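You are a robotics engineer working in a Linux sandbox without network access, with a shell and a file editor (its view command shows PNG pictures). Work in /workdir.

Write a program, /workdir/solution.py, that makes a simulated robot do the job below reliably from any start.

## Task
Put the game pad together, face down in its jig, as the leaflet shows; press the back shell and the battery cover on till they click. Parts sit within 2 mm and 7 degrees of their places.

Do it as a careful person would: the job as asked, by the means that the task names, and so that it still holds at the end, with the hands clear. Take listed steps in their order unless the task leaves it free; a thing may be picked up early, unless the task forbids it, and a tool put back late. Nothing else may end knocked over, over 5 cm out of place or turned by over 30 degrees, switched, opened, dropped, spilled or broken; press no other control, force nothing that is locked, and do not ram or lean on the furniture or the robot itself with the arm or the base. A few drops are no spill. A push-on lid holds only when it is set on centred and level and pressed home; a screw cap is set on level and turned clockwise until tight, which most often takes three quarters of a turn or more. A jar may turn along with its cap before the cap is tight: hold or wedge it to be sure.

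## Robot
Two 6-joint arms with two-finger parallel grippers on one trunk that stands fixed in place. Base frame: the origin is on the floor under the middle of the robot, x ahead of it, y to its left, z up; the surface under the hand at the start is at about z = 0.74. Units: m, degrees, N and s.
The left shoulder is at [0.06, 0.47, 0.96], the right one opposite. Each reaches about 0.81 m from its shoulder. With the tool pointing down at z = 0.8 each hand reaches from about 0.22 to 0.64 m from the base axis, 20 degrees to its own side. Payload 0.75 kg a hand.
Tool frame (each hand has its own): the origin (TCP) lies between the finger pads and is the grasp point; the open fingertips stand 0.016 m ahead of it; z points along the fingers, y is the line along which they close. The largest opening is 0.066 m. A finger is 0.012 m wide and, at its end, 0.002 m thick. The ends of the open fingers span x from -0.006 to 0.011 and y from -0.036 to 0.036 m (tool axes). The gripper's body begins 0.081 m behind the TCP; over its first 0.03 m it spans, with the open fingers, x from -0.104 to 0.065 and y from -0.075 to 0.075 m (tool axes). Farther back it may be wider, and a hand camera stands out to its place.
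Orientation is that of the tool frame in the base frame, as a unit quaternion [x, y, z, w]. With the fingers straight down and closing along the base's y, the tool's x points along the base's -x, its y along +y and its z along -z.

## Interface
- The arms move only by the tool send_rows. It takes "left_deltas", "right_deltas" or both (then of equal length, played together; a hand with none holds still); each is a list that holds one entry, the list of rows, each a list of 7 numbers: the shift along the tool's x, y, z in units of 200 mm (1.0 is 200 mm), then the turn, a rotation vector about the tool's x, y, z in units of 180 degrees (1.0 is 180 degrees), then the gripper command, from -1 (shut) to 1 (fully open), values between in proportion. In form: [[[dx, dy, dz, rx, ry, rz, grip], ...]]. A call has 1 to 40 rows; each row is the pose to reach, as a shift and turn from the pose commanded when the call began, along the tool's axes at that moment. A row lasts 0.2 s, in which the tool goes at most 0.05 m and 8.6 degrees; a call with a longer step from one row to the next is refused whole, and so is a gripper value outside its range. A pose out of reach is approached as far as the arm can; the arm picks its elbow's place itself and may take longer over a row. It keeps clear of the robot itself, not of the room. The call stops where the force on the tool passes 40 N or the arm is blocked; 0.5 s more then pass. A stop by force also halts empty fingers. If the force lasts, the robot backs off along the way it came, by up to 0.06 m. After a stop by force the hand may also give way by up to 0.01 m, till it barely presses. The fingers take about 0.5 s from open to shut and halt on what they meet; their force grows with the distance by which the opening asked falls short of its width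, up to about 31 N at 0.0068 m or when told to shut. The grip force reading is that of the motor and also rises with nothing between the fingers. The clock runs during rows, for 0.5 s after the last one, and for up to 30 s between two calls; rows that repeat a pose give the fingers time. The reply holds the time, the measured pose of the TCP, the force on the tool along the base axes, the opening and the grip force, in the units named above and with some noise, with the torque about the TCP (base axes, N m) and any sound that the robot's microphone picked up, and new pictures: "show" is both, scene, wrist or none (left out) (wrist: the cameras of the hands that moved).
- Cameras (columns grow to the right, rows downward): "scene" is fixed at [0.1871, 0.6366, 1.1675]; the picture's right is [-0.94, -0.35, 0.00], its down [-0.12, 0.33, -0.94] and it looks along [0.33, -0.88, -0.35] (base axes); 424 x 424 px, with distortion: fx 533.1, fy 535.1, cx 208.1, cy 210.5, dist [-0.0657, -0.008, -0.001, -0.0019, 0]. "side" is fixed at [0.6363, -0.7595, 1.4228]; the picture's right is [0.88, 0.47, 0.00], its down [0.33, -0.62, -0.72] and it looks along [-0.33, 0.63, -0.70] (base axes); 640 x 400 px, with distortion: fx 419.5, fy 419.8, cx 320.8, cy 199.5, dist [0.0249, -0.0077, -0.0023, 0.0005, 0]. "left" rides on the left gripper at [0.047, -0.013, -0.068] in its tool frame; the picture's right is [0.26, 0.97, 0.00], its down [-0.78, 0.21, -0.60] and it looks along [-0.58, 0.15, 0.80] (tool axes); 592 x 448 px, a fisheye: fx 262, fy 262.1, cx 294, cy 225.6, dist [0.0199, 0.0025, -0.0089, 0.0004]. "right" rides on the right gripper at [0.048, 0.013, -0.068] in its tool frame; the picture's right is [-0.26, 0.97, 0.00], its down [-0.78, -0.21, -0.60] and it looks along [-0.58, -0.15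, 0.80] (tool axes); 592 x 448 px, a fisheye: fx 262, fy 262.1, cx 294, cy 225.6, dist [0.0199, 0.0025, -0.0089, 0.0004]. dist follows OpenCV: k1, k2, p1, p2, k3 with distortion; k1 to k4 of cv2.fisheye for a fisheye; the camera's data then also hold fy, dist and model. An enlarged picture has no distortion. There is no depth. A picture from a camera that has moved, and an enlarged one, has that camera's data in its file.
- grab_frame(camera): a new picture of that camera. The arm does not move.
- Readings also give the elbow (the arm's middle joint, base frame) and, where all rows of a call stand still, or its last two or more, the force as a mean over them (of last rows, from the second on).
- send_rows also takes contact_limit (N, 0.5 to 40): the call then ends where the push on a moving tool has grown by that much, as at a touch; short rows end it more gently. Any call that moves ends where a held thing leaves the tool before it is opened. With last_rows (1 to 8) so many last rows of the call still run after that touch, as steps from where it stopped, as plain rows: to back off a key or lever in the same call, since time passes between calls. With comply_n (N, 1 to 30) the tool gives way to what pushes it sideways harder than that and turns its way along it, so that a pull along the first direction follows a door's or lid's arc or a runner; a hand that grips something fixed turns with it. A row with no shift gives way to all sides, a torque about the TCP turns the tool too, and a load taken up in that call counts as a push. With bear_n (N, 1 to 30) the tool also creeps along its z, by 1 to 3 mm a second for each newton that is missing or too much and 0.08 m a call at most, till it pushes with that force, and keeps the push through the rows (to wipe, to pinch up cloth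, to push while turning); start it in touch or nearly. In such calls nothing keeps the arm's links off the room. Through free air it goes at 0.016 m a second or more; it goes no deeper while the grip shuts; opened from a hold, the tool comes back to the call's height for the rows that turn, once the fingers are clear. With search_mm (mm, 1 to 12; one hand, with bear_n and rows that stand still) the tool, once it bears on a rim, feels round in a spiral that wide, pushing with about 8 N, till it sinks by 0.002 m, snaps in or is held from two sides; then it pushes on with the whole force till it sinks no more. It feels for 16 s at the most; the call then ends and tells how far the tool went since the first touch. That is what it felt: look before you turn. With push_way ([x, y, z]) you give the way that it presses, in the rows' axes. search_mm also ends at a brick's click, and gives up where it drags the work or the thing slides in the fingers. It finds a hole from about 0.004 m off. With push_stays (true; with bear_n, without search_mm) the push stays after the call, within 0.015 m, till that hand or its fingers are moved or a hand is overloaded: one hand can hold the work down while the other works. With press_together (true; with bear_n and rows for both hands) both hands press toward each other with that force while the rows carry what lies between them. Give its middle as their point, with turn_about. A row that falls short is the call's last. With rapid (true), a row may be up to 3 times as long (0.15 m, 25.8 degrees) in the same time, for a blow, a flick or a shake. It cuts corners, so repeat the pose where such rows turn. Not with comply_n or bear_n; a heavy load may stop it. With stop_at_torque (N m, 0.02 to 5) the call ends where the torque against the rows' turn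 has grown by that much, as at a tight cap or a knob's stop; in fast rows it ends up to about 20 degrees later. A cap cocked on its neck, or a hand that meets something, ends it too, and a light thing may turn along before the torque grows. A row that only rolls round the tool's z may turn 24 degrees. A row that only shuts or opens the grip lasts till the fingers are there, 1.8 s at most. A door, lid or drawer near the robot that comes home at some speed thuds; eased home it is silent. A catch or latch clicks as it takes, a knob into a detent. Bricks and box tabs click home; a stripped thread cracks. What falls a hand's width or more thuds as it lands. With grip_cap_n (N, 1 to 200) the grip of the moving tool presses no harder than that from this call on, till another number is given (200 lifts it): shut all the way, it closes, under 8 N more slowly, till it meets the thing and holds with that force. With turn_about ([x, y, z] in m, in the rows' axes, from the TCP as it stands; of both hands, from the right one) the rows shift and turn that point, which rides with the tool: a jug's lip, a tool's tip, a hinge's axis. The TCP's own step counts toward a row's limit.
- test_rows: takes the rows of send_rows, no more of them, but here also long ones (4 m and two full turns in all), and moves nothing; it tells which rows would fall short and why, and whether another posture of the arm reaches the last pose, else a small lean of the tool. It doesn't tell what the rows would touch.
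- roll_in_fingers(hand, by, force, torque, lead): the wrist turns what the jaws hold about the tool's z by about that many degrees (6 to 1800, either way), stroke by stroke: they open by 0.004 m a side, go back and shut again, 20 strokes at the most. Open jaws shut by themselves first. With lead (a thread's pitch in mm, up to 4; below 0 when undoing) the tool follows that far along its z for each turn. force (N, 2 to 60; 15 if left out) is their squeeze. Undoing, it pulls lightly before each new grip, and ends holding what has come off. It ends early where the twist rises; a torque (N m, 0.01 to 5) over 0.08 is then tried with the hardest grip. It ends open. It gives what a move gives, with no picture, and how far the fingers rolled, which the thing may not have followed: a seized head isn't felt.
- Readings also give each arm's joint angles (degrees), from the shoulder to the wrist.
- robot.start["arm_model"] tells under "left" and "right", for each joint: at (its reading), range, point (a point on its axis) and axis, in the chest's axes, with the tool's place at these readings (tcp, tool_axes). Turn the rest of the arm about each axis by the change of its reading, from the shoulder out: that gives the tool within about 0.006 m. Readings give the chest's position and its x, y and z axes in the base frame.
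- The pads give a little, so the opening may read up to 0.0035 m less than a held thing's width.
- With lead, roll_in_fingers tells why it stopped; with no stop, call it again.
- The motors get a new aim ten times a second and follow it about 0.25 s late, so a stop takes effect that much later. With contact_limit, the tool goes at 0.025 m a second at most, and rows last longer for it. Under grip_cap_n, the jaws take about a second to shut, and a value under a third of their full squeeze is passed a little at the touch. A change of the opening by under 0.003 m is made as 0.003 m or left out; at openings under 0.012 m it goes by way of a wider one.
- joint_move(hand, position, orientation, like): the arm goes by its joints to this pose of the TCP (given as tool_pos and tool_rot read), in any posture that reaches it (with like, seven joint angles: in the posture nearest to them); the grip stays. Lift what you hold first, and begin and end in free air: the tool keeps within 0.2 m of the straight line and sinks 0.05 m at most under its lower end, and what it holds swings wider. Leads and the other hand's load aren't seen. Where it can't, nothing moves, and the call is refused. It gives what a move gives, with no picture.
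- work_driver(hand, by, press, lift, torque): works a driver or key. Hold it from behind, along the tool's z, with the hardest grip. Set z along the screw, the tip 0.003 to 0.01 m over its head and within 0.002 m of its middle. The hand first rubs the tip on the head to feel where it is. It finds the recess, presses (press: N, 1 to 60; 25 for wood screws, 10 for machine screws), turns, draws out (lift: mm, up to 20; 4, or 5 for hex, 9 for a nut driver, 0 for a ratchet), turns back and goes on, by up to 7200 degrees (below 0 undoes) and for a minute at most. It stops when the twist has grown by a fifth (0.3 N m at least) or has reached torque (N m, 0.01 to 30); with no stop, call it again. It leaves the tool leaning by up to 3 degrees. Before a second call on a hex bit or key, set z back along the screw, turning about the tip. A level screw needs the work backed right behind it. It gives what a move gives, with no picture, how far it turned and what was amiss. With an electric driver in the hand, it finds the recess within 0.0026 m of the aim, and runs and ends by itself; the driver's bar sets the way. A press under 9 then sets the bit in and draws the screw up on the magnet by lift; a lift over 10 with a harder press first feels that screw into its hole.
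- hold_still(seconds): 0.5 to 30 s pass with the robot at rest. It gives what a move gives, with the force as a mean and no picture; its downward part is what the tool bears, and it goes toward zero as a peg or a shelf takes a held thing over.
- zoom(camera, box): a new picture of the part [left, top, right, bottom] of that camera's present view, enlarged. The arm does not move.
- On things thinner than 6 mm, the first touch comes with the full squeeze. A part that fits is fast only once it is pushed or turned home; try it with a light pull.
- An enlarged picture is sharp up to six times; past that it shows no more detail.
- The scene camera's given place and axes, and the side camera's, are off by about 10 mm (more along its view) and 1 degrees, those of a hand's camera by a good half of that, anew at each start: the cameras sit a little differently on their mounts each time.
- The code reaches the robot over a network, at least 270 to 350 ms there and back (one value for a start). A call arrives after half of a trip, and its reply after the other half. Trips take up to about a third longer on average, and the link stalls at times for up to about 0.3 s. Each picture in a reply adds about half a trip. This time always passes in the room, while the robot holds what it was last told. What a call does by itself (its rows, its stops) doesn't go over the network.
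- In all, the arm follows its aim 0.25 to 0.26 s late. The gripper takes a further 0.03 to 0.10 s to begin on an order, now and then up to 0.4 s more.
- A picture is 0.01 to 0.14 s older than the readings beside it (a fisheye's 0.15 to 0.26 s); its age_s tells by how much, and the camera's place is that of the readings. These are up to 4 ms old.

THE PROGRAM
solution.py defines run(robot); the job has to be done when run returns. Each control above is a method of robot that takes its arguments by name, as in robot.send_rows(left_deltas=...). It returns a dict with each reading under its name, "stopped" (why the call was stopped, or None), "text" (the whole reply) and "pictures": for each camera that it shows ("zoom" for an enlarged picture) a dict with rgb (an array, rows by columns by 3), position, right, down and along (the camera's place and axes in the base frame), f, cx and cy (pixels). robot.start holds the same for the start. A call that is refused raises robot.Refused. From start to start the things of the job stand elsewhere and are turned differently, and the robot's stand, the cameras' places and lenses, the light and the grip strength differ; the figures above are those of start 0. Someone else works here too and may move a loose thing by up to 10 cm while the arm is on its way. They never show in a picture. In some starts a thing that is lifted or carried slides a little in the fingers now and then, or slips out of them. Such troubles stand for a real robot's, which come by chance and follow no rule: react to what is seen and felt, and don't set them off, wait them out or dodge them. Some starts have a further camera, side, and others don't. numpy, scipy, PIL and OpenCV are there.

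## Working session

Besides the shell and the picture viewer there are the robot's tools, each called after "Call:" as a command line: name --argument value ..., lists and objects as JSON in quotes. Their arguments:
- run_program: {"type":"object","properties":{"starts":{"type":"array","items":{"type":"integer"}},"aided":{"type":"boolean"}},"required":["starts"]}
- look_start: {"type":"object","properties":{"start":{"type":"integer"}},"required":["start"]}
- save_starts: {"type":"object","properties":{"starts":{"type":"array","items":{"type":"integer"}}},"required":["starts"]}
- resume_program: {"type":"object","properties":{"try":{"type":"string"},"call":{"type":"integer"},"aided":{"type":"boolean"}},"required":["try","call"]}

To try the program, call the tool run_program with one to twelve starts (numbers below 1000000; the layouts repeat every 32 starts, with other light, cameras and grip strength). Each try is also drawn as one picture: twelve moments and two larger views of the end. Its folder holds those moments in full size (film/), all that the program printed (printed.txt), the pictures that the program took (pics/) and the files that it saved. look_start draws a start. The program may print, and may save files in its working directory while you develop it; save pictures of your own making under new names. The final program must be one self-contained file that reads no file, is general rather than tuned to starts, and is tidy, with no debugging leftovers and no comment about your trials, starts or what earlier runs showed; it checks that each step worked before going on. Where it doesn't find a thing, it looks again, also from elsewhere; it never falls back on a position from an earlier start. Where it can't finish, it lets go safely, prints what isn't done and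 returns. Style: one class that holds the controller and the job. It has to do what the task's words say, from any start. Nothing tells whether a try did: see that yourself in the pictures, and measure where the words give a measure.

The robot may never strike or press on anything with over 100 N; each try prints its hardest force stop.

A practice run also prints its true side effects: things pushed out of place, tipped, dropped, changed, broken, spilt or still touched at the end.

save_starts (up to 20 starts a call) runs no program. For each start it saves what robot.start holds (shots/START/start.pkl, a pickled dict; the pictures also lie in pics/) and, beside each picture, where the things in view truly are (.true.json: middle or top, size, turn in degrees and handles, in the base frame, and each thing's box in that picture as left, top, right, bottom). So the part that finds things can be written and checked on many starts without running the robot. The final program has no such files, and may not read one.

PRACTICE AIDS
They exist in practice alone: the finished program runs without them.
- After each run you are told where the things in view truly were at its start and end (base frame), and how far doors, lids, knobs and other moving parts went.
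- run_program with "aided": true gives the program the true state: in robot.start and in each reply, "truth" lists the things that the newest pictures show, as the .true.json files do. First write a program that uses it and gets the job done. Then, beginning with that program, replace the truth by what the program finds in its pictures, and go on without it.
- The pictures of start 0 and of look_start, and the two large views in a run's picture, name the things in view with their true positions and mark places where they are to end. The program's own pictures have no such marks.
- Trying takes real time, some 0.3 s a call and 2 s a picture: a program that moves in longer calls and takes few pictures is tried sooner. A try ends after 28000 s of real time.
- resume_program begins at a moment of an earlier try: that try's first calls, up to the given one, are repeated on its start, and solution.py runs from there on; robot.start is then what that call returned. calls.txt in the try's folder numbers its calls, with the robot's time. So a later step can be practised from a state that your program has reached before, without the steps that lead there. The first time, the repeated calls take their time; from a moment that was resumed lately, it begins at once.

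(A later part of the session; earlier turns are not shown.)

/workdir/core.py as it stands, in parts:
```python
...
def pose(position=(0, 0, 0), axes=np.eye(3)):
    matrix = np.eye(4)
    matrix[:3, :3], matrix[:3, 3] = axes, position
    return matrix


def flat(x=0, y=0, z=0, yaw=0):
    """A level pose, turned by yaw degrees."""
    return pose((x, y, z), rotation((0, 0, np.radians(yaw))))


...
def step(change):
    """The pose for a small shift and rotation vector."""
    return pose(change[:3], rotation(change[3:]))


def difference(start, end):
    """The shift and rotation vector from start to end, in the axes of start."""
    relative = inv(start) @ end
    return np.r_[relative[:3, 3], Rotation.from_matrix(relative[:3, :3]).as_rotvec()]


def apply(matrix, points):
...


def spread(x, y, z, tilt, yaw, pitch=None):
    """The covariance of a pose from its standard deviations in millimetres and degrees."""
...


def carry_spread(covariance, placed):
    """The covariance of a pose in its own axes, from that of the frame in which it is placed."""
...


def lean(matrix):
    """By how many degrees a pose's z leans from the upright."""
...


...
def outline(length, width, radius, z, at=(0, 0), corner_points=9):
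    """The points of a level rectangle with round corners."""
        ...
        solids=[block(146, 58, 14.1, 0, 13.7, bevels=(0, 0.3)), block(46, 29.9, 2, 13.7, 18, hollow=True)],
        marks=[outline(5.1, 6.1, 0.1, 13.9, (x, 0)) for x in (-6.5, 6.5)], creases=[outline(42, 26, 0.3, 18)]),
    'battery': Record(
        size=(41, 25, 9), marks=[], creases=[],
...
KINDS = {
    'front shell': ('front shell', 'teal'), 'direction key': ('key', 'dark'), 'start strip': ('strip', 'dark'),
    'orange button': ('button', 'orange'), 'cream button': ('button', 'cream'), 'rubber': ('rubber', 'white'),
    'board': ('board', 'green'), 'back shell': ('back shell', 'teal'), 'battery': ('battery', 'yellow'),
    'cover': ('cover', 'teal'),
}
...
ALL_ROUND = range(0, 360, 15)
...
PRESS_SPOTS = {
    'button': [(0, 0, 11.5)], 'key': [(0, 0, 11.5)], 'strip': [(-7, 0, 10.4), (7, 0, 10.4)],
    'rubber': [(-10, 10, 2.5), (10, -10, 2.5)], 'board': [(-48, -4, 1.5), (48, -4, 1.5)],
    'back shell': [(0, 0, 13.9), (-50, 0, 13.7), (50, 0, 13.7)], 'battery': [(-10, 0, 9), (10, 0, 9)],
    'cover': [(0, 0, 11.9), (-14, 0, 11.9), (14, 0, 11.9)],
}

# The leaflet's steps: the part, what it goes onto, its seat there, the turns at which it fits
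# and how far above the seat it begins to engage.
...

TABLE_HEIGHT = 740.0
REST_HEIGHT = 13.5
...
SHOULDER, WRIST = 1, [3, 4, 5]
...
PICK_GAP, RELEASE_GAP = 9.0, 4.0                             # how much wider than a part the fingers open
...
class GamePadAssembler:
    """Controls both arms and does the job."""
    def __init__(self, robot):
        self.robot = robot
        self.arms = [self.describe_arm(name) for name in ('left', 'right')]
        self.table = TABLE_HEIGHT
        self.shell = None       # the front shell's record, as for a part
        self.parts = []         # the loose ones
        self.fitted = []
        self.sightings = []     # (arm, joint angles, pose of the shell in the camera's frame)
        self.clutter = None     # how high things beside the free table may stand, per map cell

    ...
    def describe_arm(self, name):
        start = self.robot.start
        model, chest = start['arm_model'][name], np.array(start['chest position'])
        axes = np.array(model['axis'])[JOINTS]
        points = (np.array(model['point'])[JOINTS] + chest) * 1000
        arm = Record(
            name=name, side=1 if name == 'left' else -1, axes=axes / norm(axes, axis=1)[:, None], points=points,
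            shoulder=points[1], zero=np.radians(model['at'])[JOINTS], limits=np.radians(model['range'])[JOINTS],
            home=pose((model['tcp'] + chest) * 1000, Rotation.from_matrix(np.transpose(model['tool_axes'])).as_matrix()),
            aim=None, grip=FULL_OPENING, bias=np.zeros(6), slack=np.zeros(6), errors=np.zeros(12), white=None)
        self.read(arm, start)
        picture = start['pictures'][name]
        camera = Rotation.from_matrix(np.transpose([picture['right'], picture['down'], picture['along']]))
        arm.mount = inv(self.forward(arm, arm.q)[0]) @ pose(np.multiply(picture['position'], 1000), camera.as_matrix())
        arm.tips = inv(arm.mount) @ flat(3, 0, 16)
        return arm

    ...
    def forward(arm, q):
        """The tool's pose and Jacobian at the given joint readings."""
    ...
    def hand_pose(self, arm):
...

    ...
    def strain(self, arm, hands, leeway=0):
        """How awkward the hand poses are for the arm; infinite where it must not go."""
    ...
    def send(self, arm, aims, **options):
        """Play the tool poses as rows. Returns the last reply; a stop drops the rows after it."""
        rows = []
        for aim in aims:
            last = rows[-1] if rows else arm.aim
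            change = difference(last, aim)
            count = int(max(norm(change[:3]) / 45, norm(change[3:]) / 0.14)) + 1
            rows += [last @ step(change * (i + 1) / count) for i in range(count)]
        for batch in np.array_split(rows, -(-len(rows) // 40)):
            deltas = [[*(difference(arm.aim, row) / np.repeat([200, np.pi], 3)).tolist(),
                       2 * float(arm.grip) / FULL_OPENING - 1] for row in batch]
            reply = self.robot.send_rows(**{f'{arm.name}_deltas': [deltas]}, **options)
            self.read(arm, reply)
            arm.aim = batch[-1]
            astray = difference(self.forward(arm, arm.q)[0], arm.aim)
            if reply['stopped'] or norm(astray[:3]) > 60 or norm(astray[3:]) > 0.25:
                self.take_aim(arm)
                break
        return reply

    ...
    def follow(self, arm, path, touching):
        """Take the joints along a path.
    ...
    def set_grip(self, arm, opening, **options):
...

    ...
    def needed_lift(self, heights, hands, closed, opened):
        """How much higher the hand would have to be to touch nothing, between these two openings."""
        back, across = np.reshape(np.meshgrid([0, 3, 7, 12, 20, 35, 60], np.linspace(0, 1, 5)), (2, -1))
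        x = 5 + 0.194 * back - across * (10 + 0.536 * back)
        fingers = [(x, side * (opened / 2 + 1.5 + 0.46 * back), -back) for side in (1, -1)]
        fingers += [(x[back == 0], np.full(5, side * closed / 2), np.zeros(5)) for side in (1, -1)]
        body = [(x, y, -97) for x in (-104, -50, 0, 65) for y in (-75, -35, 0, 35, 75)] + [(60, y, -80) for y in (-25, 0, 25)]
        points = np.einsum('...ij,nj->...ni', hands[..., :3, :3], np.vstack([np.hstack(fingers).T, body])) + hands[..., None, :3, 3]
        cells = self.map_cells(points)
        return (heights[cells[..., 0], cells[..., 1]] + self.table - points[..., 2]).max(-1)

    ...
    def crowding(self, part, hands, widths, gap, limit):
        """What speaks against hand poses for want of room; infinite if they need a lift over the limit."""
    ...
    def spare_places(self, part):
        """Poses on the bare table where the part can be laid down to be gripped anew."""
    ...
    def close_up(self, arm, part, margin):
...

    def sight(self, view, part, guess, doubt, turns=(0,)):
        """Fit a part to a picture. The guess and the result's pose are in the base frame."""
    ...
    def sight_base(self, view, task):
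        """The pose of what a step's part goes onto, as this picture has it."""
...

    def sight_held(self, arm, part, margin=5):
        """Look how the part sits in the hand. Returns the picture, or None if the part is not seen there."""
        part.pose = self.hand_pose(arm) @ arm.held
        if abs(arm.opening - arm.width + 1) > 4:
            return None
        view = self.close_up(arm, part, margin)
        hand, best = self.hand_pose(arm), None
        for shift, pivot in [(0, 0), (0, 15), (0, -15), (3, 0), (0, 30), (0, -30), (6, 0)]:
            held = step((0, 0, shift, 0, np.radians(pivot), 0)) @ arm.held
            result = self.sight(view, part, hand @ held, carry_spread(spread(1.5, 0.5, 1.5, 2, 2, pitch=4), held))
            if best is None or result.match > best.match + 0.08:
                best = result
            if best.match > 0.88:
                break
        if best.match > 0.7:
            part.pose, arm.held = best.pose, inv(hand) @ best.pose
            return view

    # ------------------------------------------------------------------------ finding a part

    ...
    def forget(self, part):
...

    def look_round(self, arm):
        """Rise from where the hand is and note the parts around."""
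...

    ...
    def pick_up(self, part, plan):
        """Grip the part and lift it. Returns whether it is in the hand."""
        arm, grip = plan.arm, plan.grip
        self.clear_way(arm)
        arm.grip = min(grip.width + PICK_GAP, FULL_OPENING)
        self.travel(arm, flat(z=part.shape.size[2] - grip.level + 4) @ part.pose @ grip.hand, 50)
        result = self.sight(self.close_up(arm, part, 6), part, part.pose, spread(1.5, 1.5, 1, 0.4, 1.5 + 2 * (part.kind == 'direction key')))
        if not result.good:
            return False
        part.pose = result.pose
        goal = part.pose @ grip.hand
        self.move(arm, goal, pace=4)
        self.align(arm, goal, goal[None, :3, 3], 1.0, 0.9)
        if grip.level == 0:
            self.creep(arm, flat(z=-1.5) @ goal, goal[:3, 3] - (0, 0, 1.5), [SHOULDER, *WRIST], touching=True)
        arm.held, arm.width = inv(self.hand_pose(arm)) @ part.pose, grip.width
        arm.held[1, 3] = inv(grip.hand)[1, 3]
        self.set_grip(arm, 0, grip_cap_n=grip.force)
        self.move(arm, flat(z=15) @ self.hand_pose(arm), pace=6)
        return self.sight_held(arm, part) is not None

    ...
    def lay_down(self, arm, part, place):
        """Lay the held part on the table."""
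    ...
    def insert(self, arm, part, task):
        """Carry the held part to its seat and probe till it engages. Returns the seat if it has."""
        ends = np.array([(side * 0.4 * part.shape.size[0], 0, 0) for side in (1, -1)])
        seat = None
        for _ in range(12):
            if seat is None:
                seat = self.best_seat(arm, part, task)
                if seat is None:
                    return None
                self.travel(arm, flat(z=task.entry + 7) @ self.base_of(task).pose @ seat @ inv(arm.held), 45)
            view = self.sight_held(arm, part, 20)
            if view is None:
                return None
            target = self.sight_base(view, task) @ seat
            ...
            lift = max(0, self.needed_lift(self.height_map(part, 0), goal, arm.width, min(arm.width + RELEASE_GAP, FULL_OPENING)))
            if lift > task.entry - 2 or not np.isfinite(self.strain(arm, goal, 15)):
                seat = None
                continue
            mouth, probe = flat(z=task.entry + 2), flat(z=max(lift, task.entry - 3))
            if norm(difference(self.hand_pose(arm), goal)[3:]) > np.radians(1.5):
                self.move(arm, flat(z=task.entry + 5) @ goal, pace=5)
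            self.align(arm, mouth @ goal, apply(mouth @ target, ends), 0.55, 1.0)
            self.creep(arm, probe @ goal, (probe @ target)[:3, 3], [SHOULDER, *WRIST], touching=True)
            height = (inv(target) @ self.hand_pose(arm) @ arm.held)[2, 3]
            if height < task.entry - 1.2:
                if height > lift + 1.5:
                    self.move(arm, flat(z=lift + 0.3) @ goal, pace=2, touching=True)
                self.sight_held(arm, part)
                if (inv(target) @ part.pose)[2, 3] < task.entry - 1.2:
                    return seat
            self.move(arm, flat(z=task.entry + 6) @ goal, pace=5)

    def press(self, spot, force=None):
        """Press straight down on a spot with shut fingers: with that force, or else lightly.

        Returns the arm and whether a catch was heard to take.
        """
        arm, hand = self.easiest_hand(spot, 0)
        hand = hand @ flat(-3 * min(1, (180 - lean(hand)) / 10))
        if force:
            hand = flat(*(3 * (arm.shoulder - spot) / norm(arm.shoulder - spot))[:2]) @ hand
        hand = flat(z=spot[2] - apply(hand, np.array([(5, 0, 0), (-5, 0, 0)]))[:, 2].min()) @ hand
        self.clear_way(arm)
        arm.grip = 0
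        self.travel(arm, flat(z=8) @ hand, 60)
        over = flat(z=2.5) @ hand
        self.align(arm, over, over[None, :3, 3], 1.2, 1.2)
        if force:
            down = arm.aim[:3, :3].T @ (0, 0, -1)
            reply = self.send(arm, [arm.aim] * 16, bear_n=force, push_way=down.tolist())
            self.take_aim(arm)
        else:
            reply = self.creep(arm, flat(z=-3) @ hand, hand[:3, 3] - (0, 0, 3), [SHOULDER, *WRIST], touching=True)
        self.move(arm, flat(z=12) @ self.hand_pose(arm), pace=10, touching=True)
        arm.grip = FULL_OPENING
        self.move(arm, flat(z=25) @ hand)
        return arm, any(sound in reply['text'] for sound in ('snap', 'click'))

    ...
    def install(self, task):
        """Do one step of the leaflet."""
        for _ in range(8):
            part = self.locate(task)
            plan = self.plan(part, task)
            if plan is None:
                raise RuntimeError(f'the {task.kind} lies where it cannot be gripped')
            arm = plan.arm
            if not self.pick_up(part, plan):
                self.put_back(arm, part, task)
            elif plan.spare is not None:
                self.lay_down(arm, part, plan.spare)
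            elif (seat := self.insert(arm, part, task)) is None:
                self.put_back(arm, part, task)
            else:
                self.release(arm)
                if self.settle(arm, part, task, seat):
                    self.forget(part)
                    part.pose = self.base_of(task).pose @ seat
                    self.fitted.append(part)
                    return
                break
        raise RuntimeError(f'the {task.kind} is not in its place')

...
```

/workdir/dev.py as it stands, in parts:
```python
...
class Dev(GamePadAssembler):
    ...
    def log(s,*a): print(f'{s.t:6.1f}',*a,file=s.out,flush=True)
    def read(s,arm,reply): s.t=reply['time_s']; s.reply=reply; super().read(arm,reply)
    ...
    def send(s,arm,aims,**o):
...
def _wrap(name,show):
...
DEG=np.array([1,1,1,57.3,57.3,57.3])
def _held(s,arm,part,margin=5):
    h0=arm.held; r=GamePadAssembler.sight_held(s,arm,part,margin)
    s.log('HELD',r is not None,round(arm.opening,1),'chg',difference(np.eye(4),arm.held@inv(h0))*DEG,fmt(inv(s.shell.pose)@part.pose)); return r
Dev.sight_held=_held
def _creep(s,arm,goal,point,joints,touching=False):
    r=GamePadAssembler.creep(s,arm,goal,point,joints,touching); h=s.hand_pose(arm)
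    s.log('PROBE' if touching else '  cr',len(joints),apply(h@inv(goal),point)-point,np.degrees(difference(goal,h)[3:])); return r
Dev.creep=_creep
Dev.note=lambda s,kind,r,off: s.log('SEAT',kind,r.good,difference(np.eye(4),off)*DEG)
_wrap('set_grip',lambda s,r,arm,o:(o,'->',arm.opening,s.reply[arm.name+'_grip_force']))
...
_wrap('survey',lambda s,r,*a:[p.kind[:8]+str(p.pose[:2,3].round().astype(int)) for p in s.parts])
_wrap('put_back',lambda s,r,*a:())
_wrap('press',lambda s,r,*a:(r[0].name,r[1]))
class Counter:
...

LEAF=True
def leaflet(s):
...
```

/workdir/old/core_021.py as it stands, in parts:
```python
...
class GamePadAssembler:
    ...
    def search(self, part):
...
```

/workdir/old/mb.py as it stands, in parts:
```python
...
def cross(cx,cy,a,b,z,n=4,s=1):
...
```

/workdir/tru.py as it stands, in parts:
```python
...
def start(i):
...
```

View /workdir/pics/m1.png

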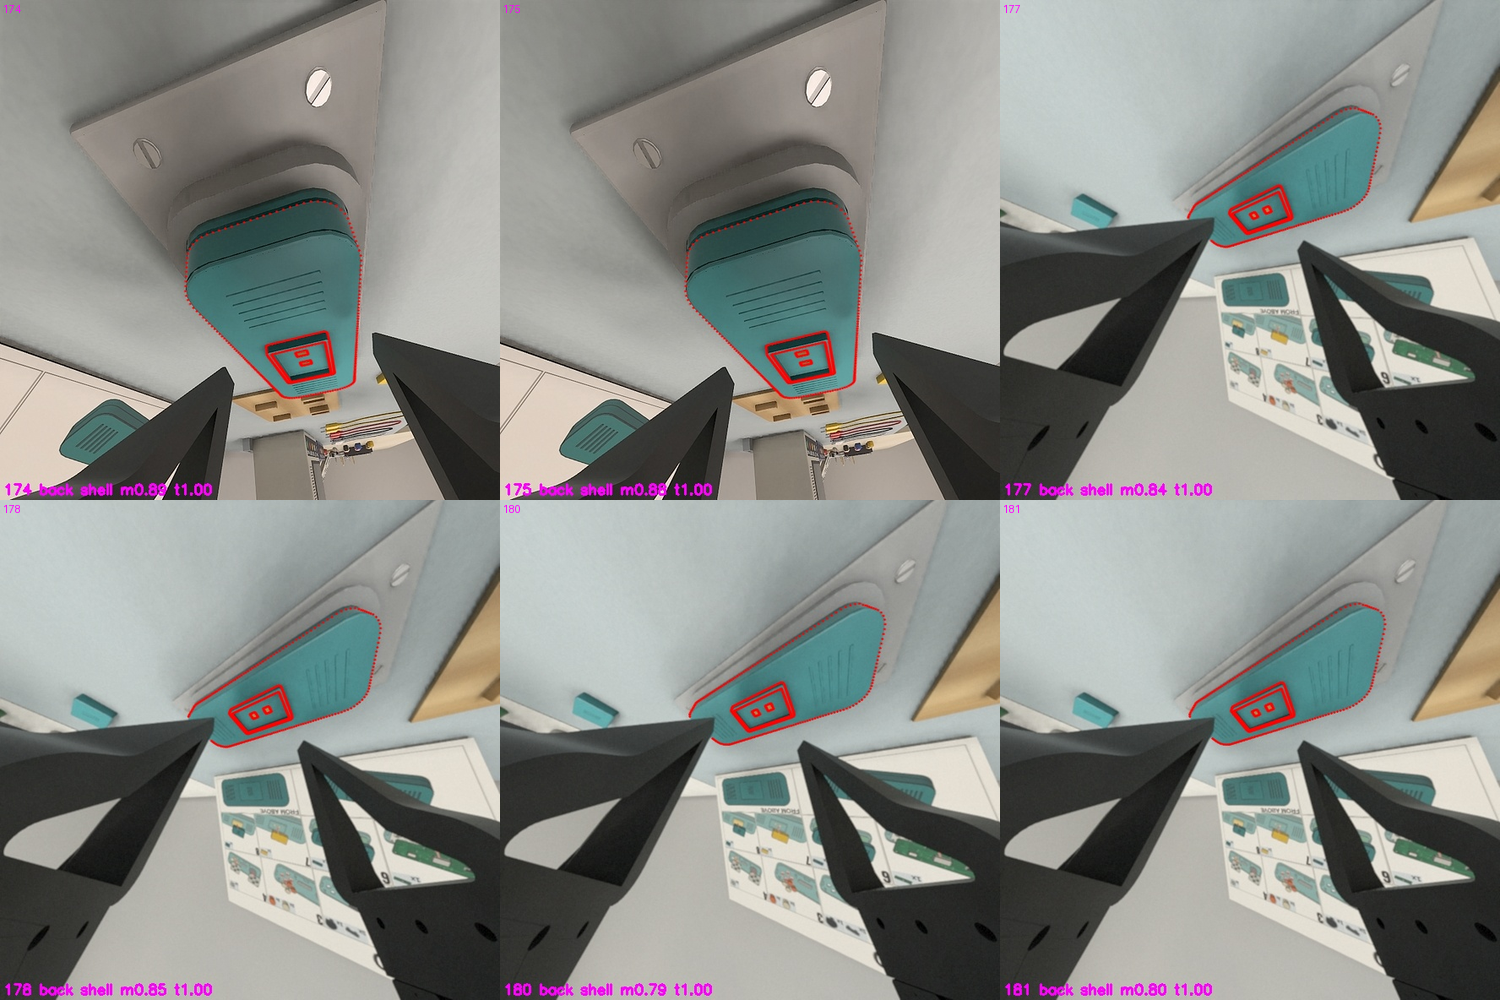

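```bash
cd /workdir && cp core.py old/core_025.py && cat > ed.py <<'E'
import sys
def edit(path,*pairs):
    s=open(path).read()
    for a,b in zip(pairs[::2],pairs[1::2]):
        assert s.count(a)==1,(s.count(a),a)
        s=s.replace(a,b)
    open(path,'w').write(s)
def method(path,name,new):
    import re
    s=open(path).read()
    m=re.search(r'(    @staticmethod\n)?    def '+name+r'\(.*?(?=\n\n    (def |@|# --)|\n\n\n|\Z)',s,re.S)
    assert m,name
    s=s[:m.start()]+new.strip('\n')+s[m.end():]
    s=s.replace('\n\n\n\n    ','\n\n    ')
    open(path,'w').write(s.rstrip('\n')+'\n')
E
python3 - <<'E'
from ed import *
P='core.py'
method(P,'creep','''
    def creep(self, arm, goal, point, joints, touching=False, stir=0):
        """Make a small move with only some joints, while friction holds the others.

        The point that rides with the hand goes where the goal pose has it; the wrist alone cannot
        set its height. With stir, the wrist then feels round in a spiral of that radius.
        """
        hand = self.hand_pose(arm)
        now = apply(hand @ inv(goal), point)
        tool, jacobian = self.forward(arm, arm.q + arm.errors[:6])
        jacobian[:3] += np.cross(jacobian[3:].T, now - tool[:3, 3]).T

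        def turns(change, moving):
            weights = np.array([1, 1, SHOULDER in moving, 12, 12, 60])
            return np.eye(6)[:, moving] @ np.linalg.pinv((jacobian[:, moving].T * weights).T) @ (change * weights)

        end = arm.q + turns(np.r_[point - now, hand[:3, :3] @ difference(hand, goal)[3:]], joints)
        path = list(np.linspace(arm.q, end, int(norm(point - now) / 1.5) + 2))
        if stir:
            spiral = stir * np.linspace(0.3, 1, 24) * np.exp(2j * np.pi * np.arange(24) / 8)
            path += [end + turns(np.r_[spot.real, spot.imag, np.zeros(4)], WRIST) for spot in spiral] + [end]
        return self.follow(arm, path, touching)
''')
edit(P,'''            self.read(arm, reply)
            arm.aim = batch[-1]
''','''            self.read(arm, reply)
            self.clicks += any(sound in reply['text'] for sound in ('snap', 'click'))
            arm.aim = batch[-1]
''',
'''        self.clutter = None     # how high''','''        self.clicks = 0         # how many catches were heard to take
        self.bare = None        # which map cells are free table
        self.clutter = None     # how high''',
'''        body = [(x, y, -97) for x in (-104, -50, 0, 65) for y in (-75, -35, 0, 35, 75)] + [(60, y, -80) for y in (-25, 0, 25)]
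''','''        body = [(x, y, z) for x in (-104, -50, 0, 65) for y in (-75, -35, 0, 35, 75) for z in (-97, -160, -240)]
        body += [(60, y, -80) for y in (-25, 0, 25)]
''',
'''        marks=[outline(5.1, 6.1, 0.1, 13.9, (x, 0)) for x in (-6.5, 6.5)], creases=[outline(42, 26, 0.3, 18)]),''',
'''        marks=[outline(5.1, 6.1, 0.1, 13.9, (x, 0)) for x in (-6.5, 6.5)],
        creases=[outline(42, 26, 0.3, 18), outline(145.7, 57.7, 14, 13.6)]),''')
method(P,'sight_held','''
    def sight_held(self, arm, part, margin=5):
        """Look how the part sits in the hand. Returns the picture, or None if the part is not seen there."""
        part.pose = self.hand_pose(arm) @ arm.held
        if abs(arm.opening - arm.width + 1) > 4:
            return None
        view = self.close_up(arm, part, margin)
        hand, best = self.hand_pose(arm), None
        for shift, pivot in [(0, 0), (3, 0), (0, 15), (0, -15), (6, 0), (0, 30), (0, -30)]:
            held = step((0, 0, shift, 0, np.radians(pivot), 0)) @ arm.held
            result = self.sight(view, part, hand @ held, carry_spread(spread(1.5, 0.5, 1.5, 2, 2, pitch=4), held))
            if best is None or result.match > best.match + 0.08 and result.support > best.support + 8:
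                best = result
            if best.match > 0.88:
                break
        if best.match > 0.7:
            part.pose, arm.held = best.pose, inv(hand) @ best.pose
            return view
''')
edit(P,'''        for _ in range(12):
            if seat is None:''','''        for attempt in range(16):
            if seat is None:''',
'''(probe @ target)[:3, 3], [SHOULDER, *WRIST], touching=True)
            height''','''(probe @ target)[:3, 3], [SHOULDER, *WRIST], True, min(2 * attempt, 4))
            height''',
'''        """Press straight down on a spot with shut fingers: with that force, or else lightly.

        Returns the arm and whether a catch was heard to take.
        """''','''        """Press straight down on a spot with shut fingers: with that force, or else lightly. Returns the arm."""''',
'''            reply = self.send(arm, [arm.aim] * 16''','''            self.send(arm, [arm.aim] * 16''',
'''            reply = self.creep(arm, flat(z=-3) @ hand''','''            self.creep(arm, flat(z=-3) @ hand''',
'''        return arm, any(sound in reply['text'] for sound in ('snap', 'click'))''','''        return arm''')
method(P,'settle','''
    def seating(self, arm, part, task, seat):
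        """Look at a part that was let go. Returns its pose relative to the seat, or None if it is not there."""
        view = self.close_up(arm, part, 20)
        target = self.sight_base(view, task) @ seat
        result = max((self.sight(view, part, guess, spread(1, 1, 1.5, 3, 1.5)) for guess in (target, part.pose)),
                     key=lambda result: (result.good, result.support))
        offset = inv(target) @ result.pose
        if result.match > 0.7 and result.tone > 0.4 and norm(offset[:2, 3]) < 2.5:
            part.pose = result.pose
            return offset

    def settle(self, arm, part, task, seat):
        """Check that the part that was let go lies in its seat, and press it home. Returns whether it is in."""
        spots = np.array(PRESS_SPOTS[KINDS[part.kind][0]], float)
        for attempt in range(6):
            offset = self.seating(arm, part, task, seat)
            if offset is None:
                return False
            rises = (apply(offset, spots) - spots)[:, 2]
            latched = self.clicks >= task.clicks
            if latched and rises.max() < 1 + 0.25 * attempt and lean(offset) < 4 + 0.5 * attempt:
                return True
            spot = spots[0 if not latched and rises.max() < rises[0] + 1 else rises.argmax()]
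            arm = self.press(apply(part.pose, spot), None if latched else min(20 + 3 * attempt, 30))
        return False
''')
method(P,'note','')
method(P,'put_back','''
    def put_back(self, arm, part):
        """After a failure: lay down what the hand still holds, or else look for the part."""
        if arm.grip == 0 and arm.opening > 5:
            places = self.spare_places(part)
            hands = places @ inv(arm.held)
            costs = (self.strain(arm, hands, 12) + self.crowding(part, hands, arm.width, RELEASE_GAP, 20)
                     + norm(places[:, :3, 3] - part.pose[:3, 3], axis=1) / 100)
            self.lay_down(arm, part, places[costs.argmin()])
        else:
            self.forget(part)
            self.look_round(arm)
''')
s=open(P).read().replace('self.put_back(arm, part, task)','self.put_back(arm, part)')
a=s.index("# The leaflet's steps"); b=s.index('TABLE_HEIGHT =')
s=s[:a]+'''# The leaflet's steps: the part, what it goes onto, its seat there, the turns at which it fits,
# how far above the seat it begins to engage and whether it has to click.
STEPS = [Record(kind=kind, base=base, seat=seat, turns=turns, entry=entry, clicks=clicks)
         for kind, base, seat, turns, entry, clicks in [
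    ('direction key', 'front shell', flat(-42, 0, 7.5), (0, 90, 180, 270), 8.5, False),
    ('start strip', 'front shell', flat(0, -6, 7.8), (0, 180), 8.2, False),
    ('orange button', 'front shell', flat(30, 0, 7.4), ALL_ROUND, 8.6, False),
    ('orange button', 'front shell', flat(42, -12, 7.4), ALL_ROUND, 8.6, False),
    ('cream button', 'front shell', flat(42, 12, 7.4), ALL_ROUND, 8.6, False),
    ('cream button', 'front shell', flat(54, 0, 7.4), ALL_ROUND, 8.6, False),
    ('rubber', 'front shell', flat(-42, 0, 19), (0, 180), 9, False),
    ('rubber', 'front shell', flat(42, 0, 19), (90, 270), 9, False),
    ('board', 'front shell', flat(0, 0, 23), (0,), 5, False),
    ('back shell', 'front shell', flat(0, 0, 19), (0, 180), 4.5, True),
    ('battery', 'back shell', flat(0, 0, 13.9), (0, 180), 4.1, False),
    ('cover', 'back shell', flat(0, 0, 13.7), (0, 180), 4.5, True),
]]

'''+s[b:]
open(P,'w').write(s)
edit(P,"        self.clicks = 0         # how many catches were heard to take","        self.clicked = False    # whether a catch was heard to take since the last part was picked up",
"self.clicks += any(","self.clicked |= any(",
"latched = self.clicks >= task.clicks","latched = self.clicked or not task.clicks",
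"        self.set_grip(arm, 0, grip_cap_n=grip.force)\n","        self.set_grip(arm, 0, grip_cap_n=grip.force)\n        self.clicked = False\n")
edit('dev.py','''def _creep(s,arm,goal,point,joints,touching=False):
    r=GamePadAssembler.creep(s,arm,goal,point,joints,touching); h=s.hand_pose(arm)
    s.log('PROBE' if touching else '  cr',len(joints),apply(h@inv(goal),point)-point,np.degrees(difference(goal,h)[3:])); return r''',
'''def _creep(s,arm,goal,point,joints,touching=False,stir=0):
    r=GamePadAssembler.creep(s,arm,goal,point,joints,touching,stir); h=s.hand_pose(arm)
    s.log('PROBE' if touching else '  cr',len(joints),apply(h@inv(goal),point)-point,np.degrees(difference(goal,h)[3:]),f'stir{stir}' if stir else ''); return r''',
"Dev.note=lambda s,kind,r,off: s.log('SEAT',kind,r.good,difference(np.eye(4),off)*DEG)","_wrap('seating',lambda s,r,*a:(False,) if r is None else (True,difference(np.eye(4),r)*DEG))",
"_wrap('press',lambda s,r,*a:(r[0].name,r[1]))","_wrap('press',lambda s,r,*a:(r.name,a[1]))",
"LEAF=True","LEAF=False")
E
cat > sm.sh <<'E'
for r in runs/$1*; do echo -n "#### $r $(tail -1 $r/printed.txt | cut -c1-100)"; sed -n '/=====/,$p' $r/log.txt | grep -E "=====|False|TEXT|PRESS|PUT_BACK|spare|none|None|SEATING|PROBE" | awk '/=====/{printf " |%s ",substr($4,1,4);r=0;next} /PROBE.*stir/{printf "s";next} /PROBE/{printf "p";next} /heard: snap/{printf "*";next} /PRESS/{printf ($4=="None"?"t":"P");next} /spare/{if(!r)printf "R";r=1;next} /SEATING True/{printf ".";next} {printf " <%s>",substr($0,1,70)}' | tr -s ' '; echo; done
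E
python3 -c "import dev"; grep -n "def note" core.py; sed -n '/def settle/,$p' core.py | head -30
```

```text
    def settle(self, arm, part, task, seat):
        """Check that the part that was let go lies in its seat, and press it home. Returns whether it is in."""
        spots = np.array(PRESS_SPOTS[KINDS[part.kind][0]], float)
        for attempt in range(6):
            offset = self.seating(arm, part, task, seat)
            if offset is None:
                return False
            rises = (apply(offset, spots) - spots)[:, 2]
            latched = self.clicked or not task.clicks
            if latched and rises.max() < 1 + 0.25 * attempt and lean(offset) < 4 + 0.5 * attempt:
                return True
            spot = spots[0 if not latched and rises.max() < rises[0] + 1 else rises.argmax()]
            arm = self.press(apply(part.pose, spot), None if latched else min(20 + 3 * attempt, 30))
        return False

    def install(self, task):
        """Do one step of the leaflet."""
        for _ in range(8):
            part = self.locate(task)
            plan = self.plan(part, task)
            if plan is None:
                raise RuntimeError(f'the {task.kind} lies where it cannot be gripped')
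            arm = plan.arm
            if not self.pick_up(part, plan):
                self.put_back(arm, part)
            elif plan.spare is not None:
                self.lay_down(arm, part, plan.spare)
            elif (seat := self.insert(arm, part, task)) is None:
                self.put_back(arm, part)
            else:
```

```bash
cd /workdir && df -h . | tail -1; du -sh runs/025_start1 runs
```

```text
/dev/vda        252G  4.2G   77G   6% /
309M	runs/025_start1
2.4G	runs
```

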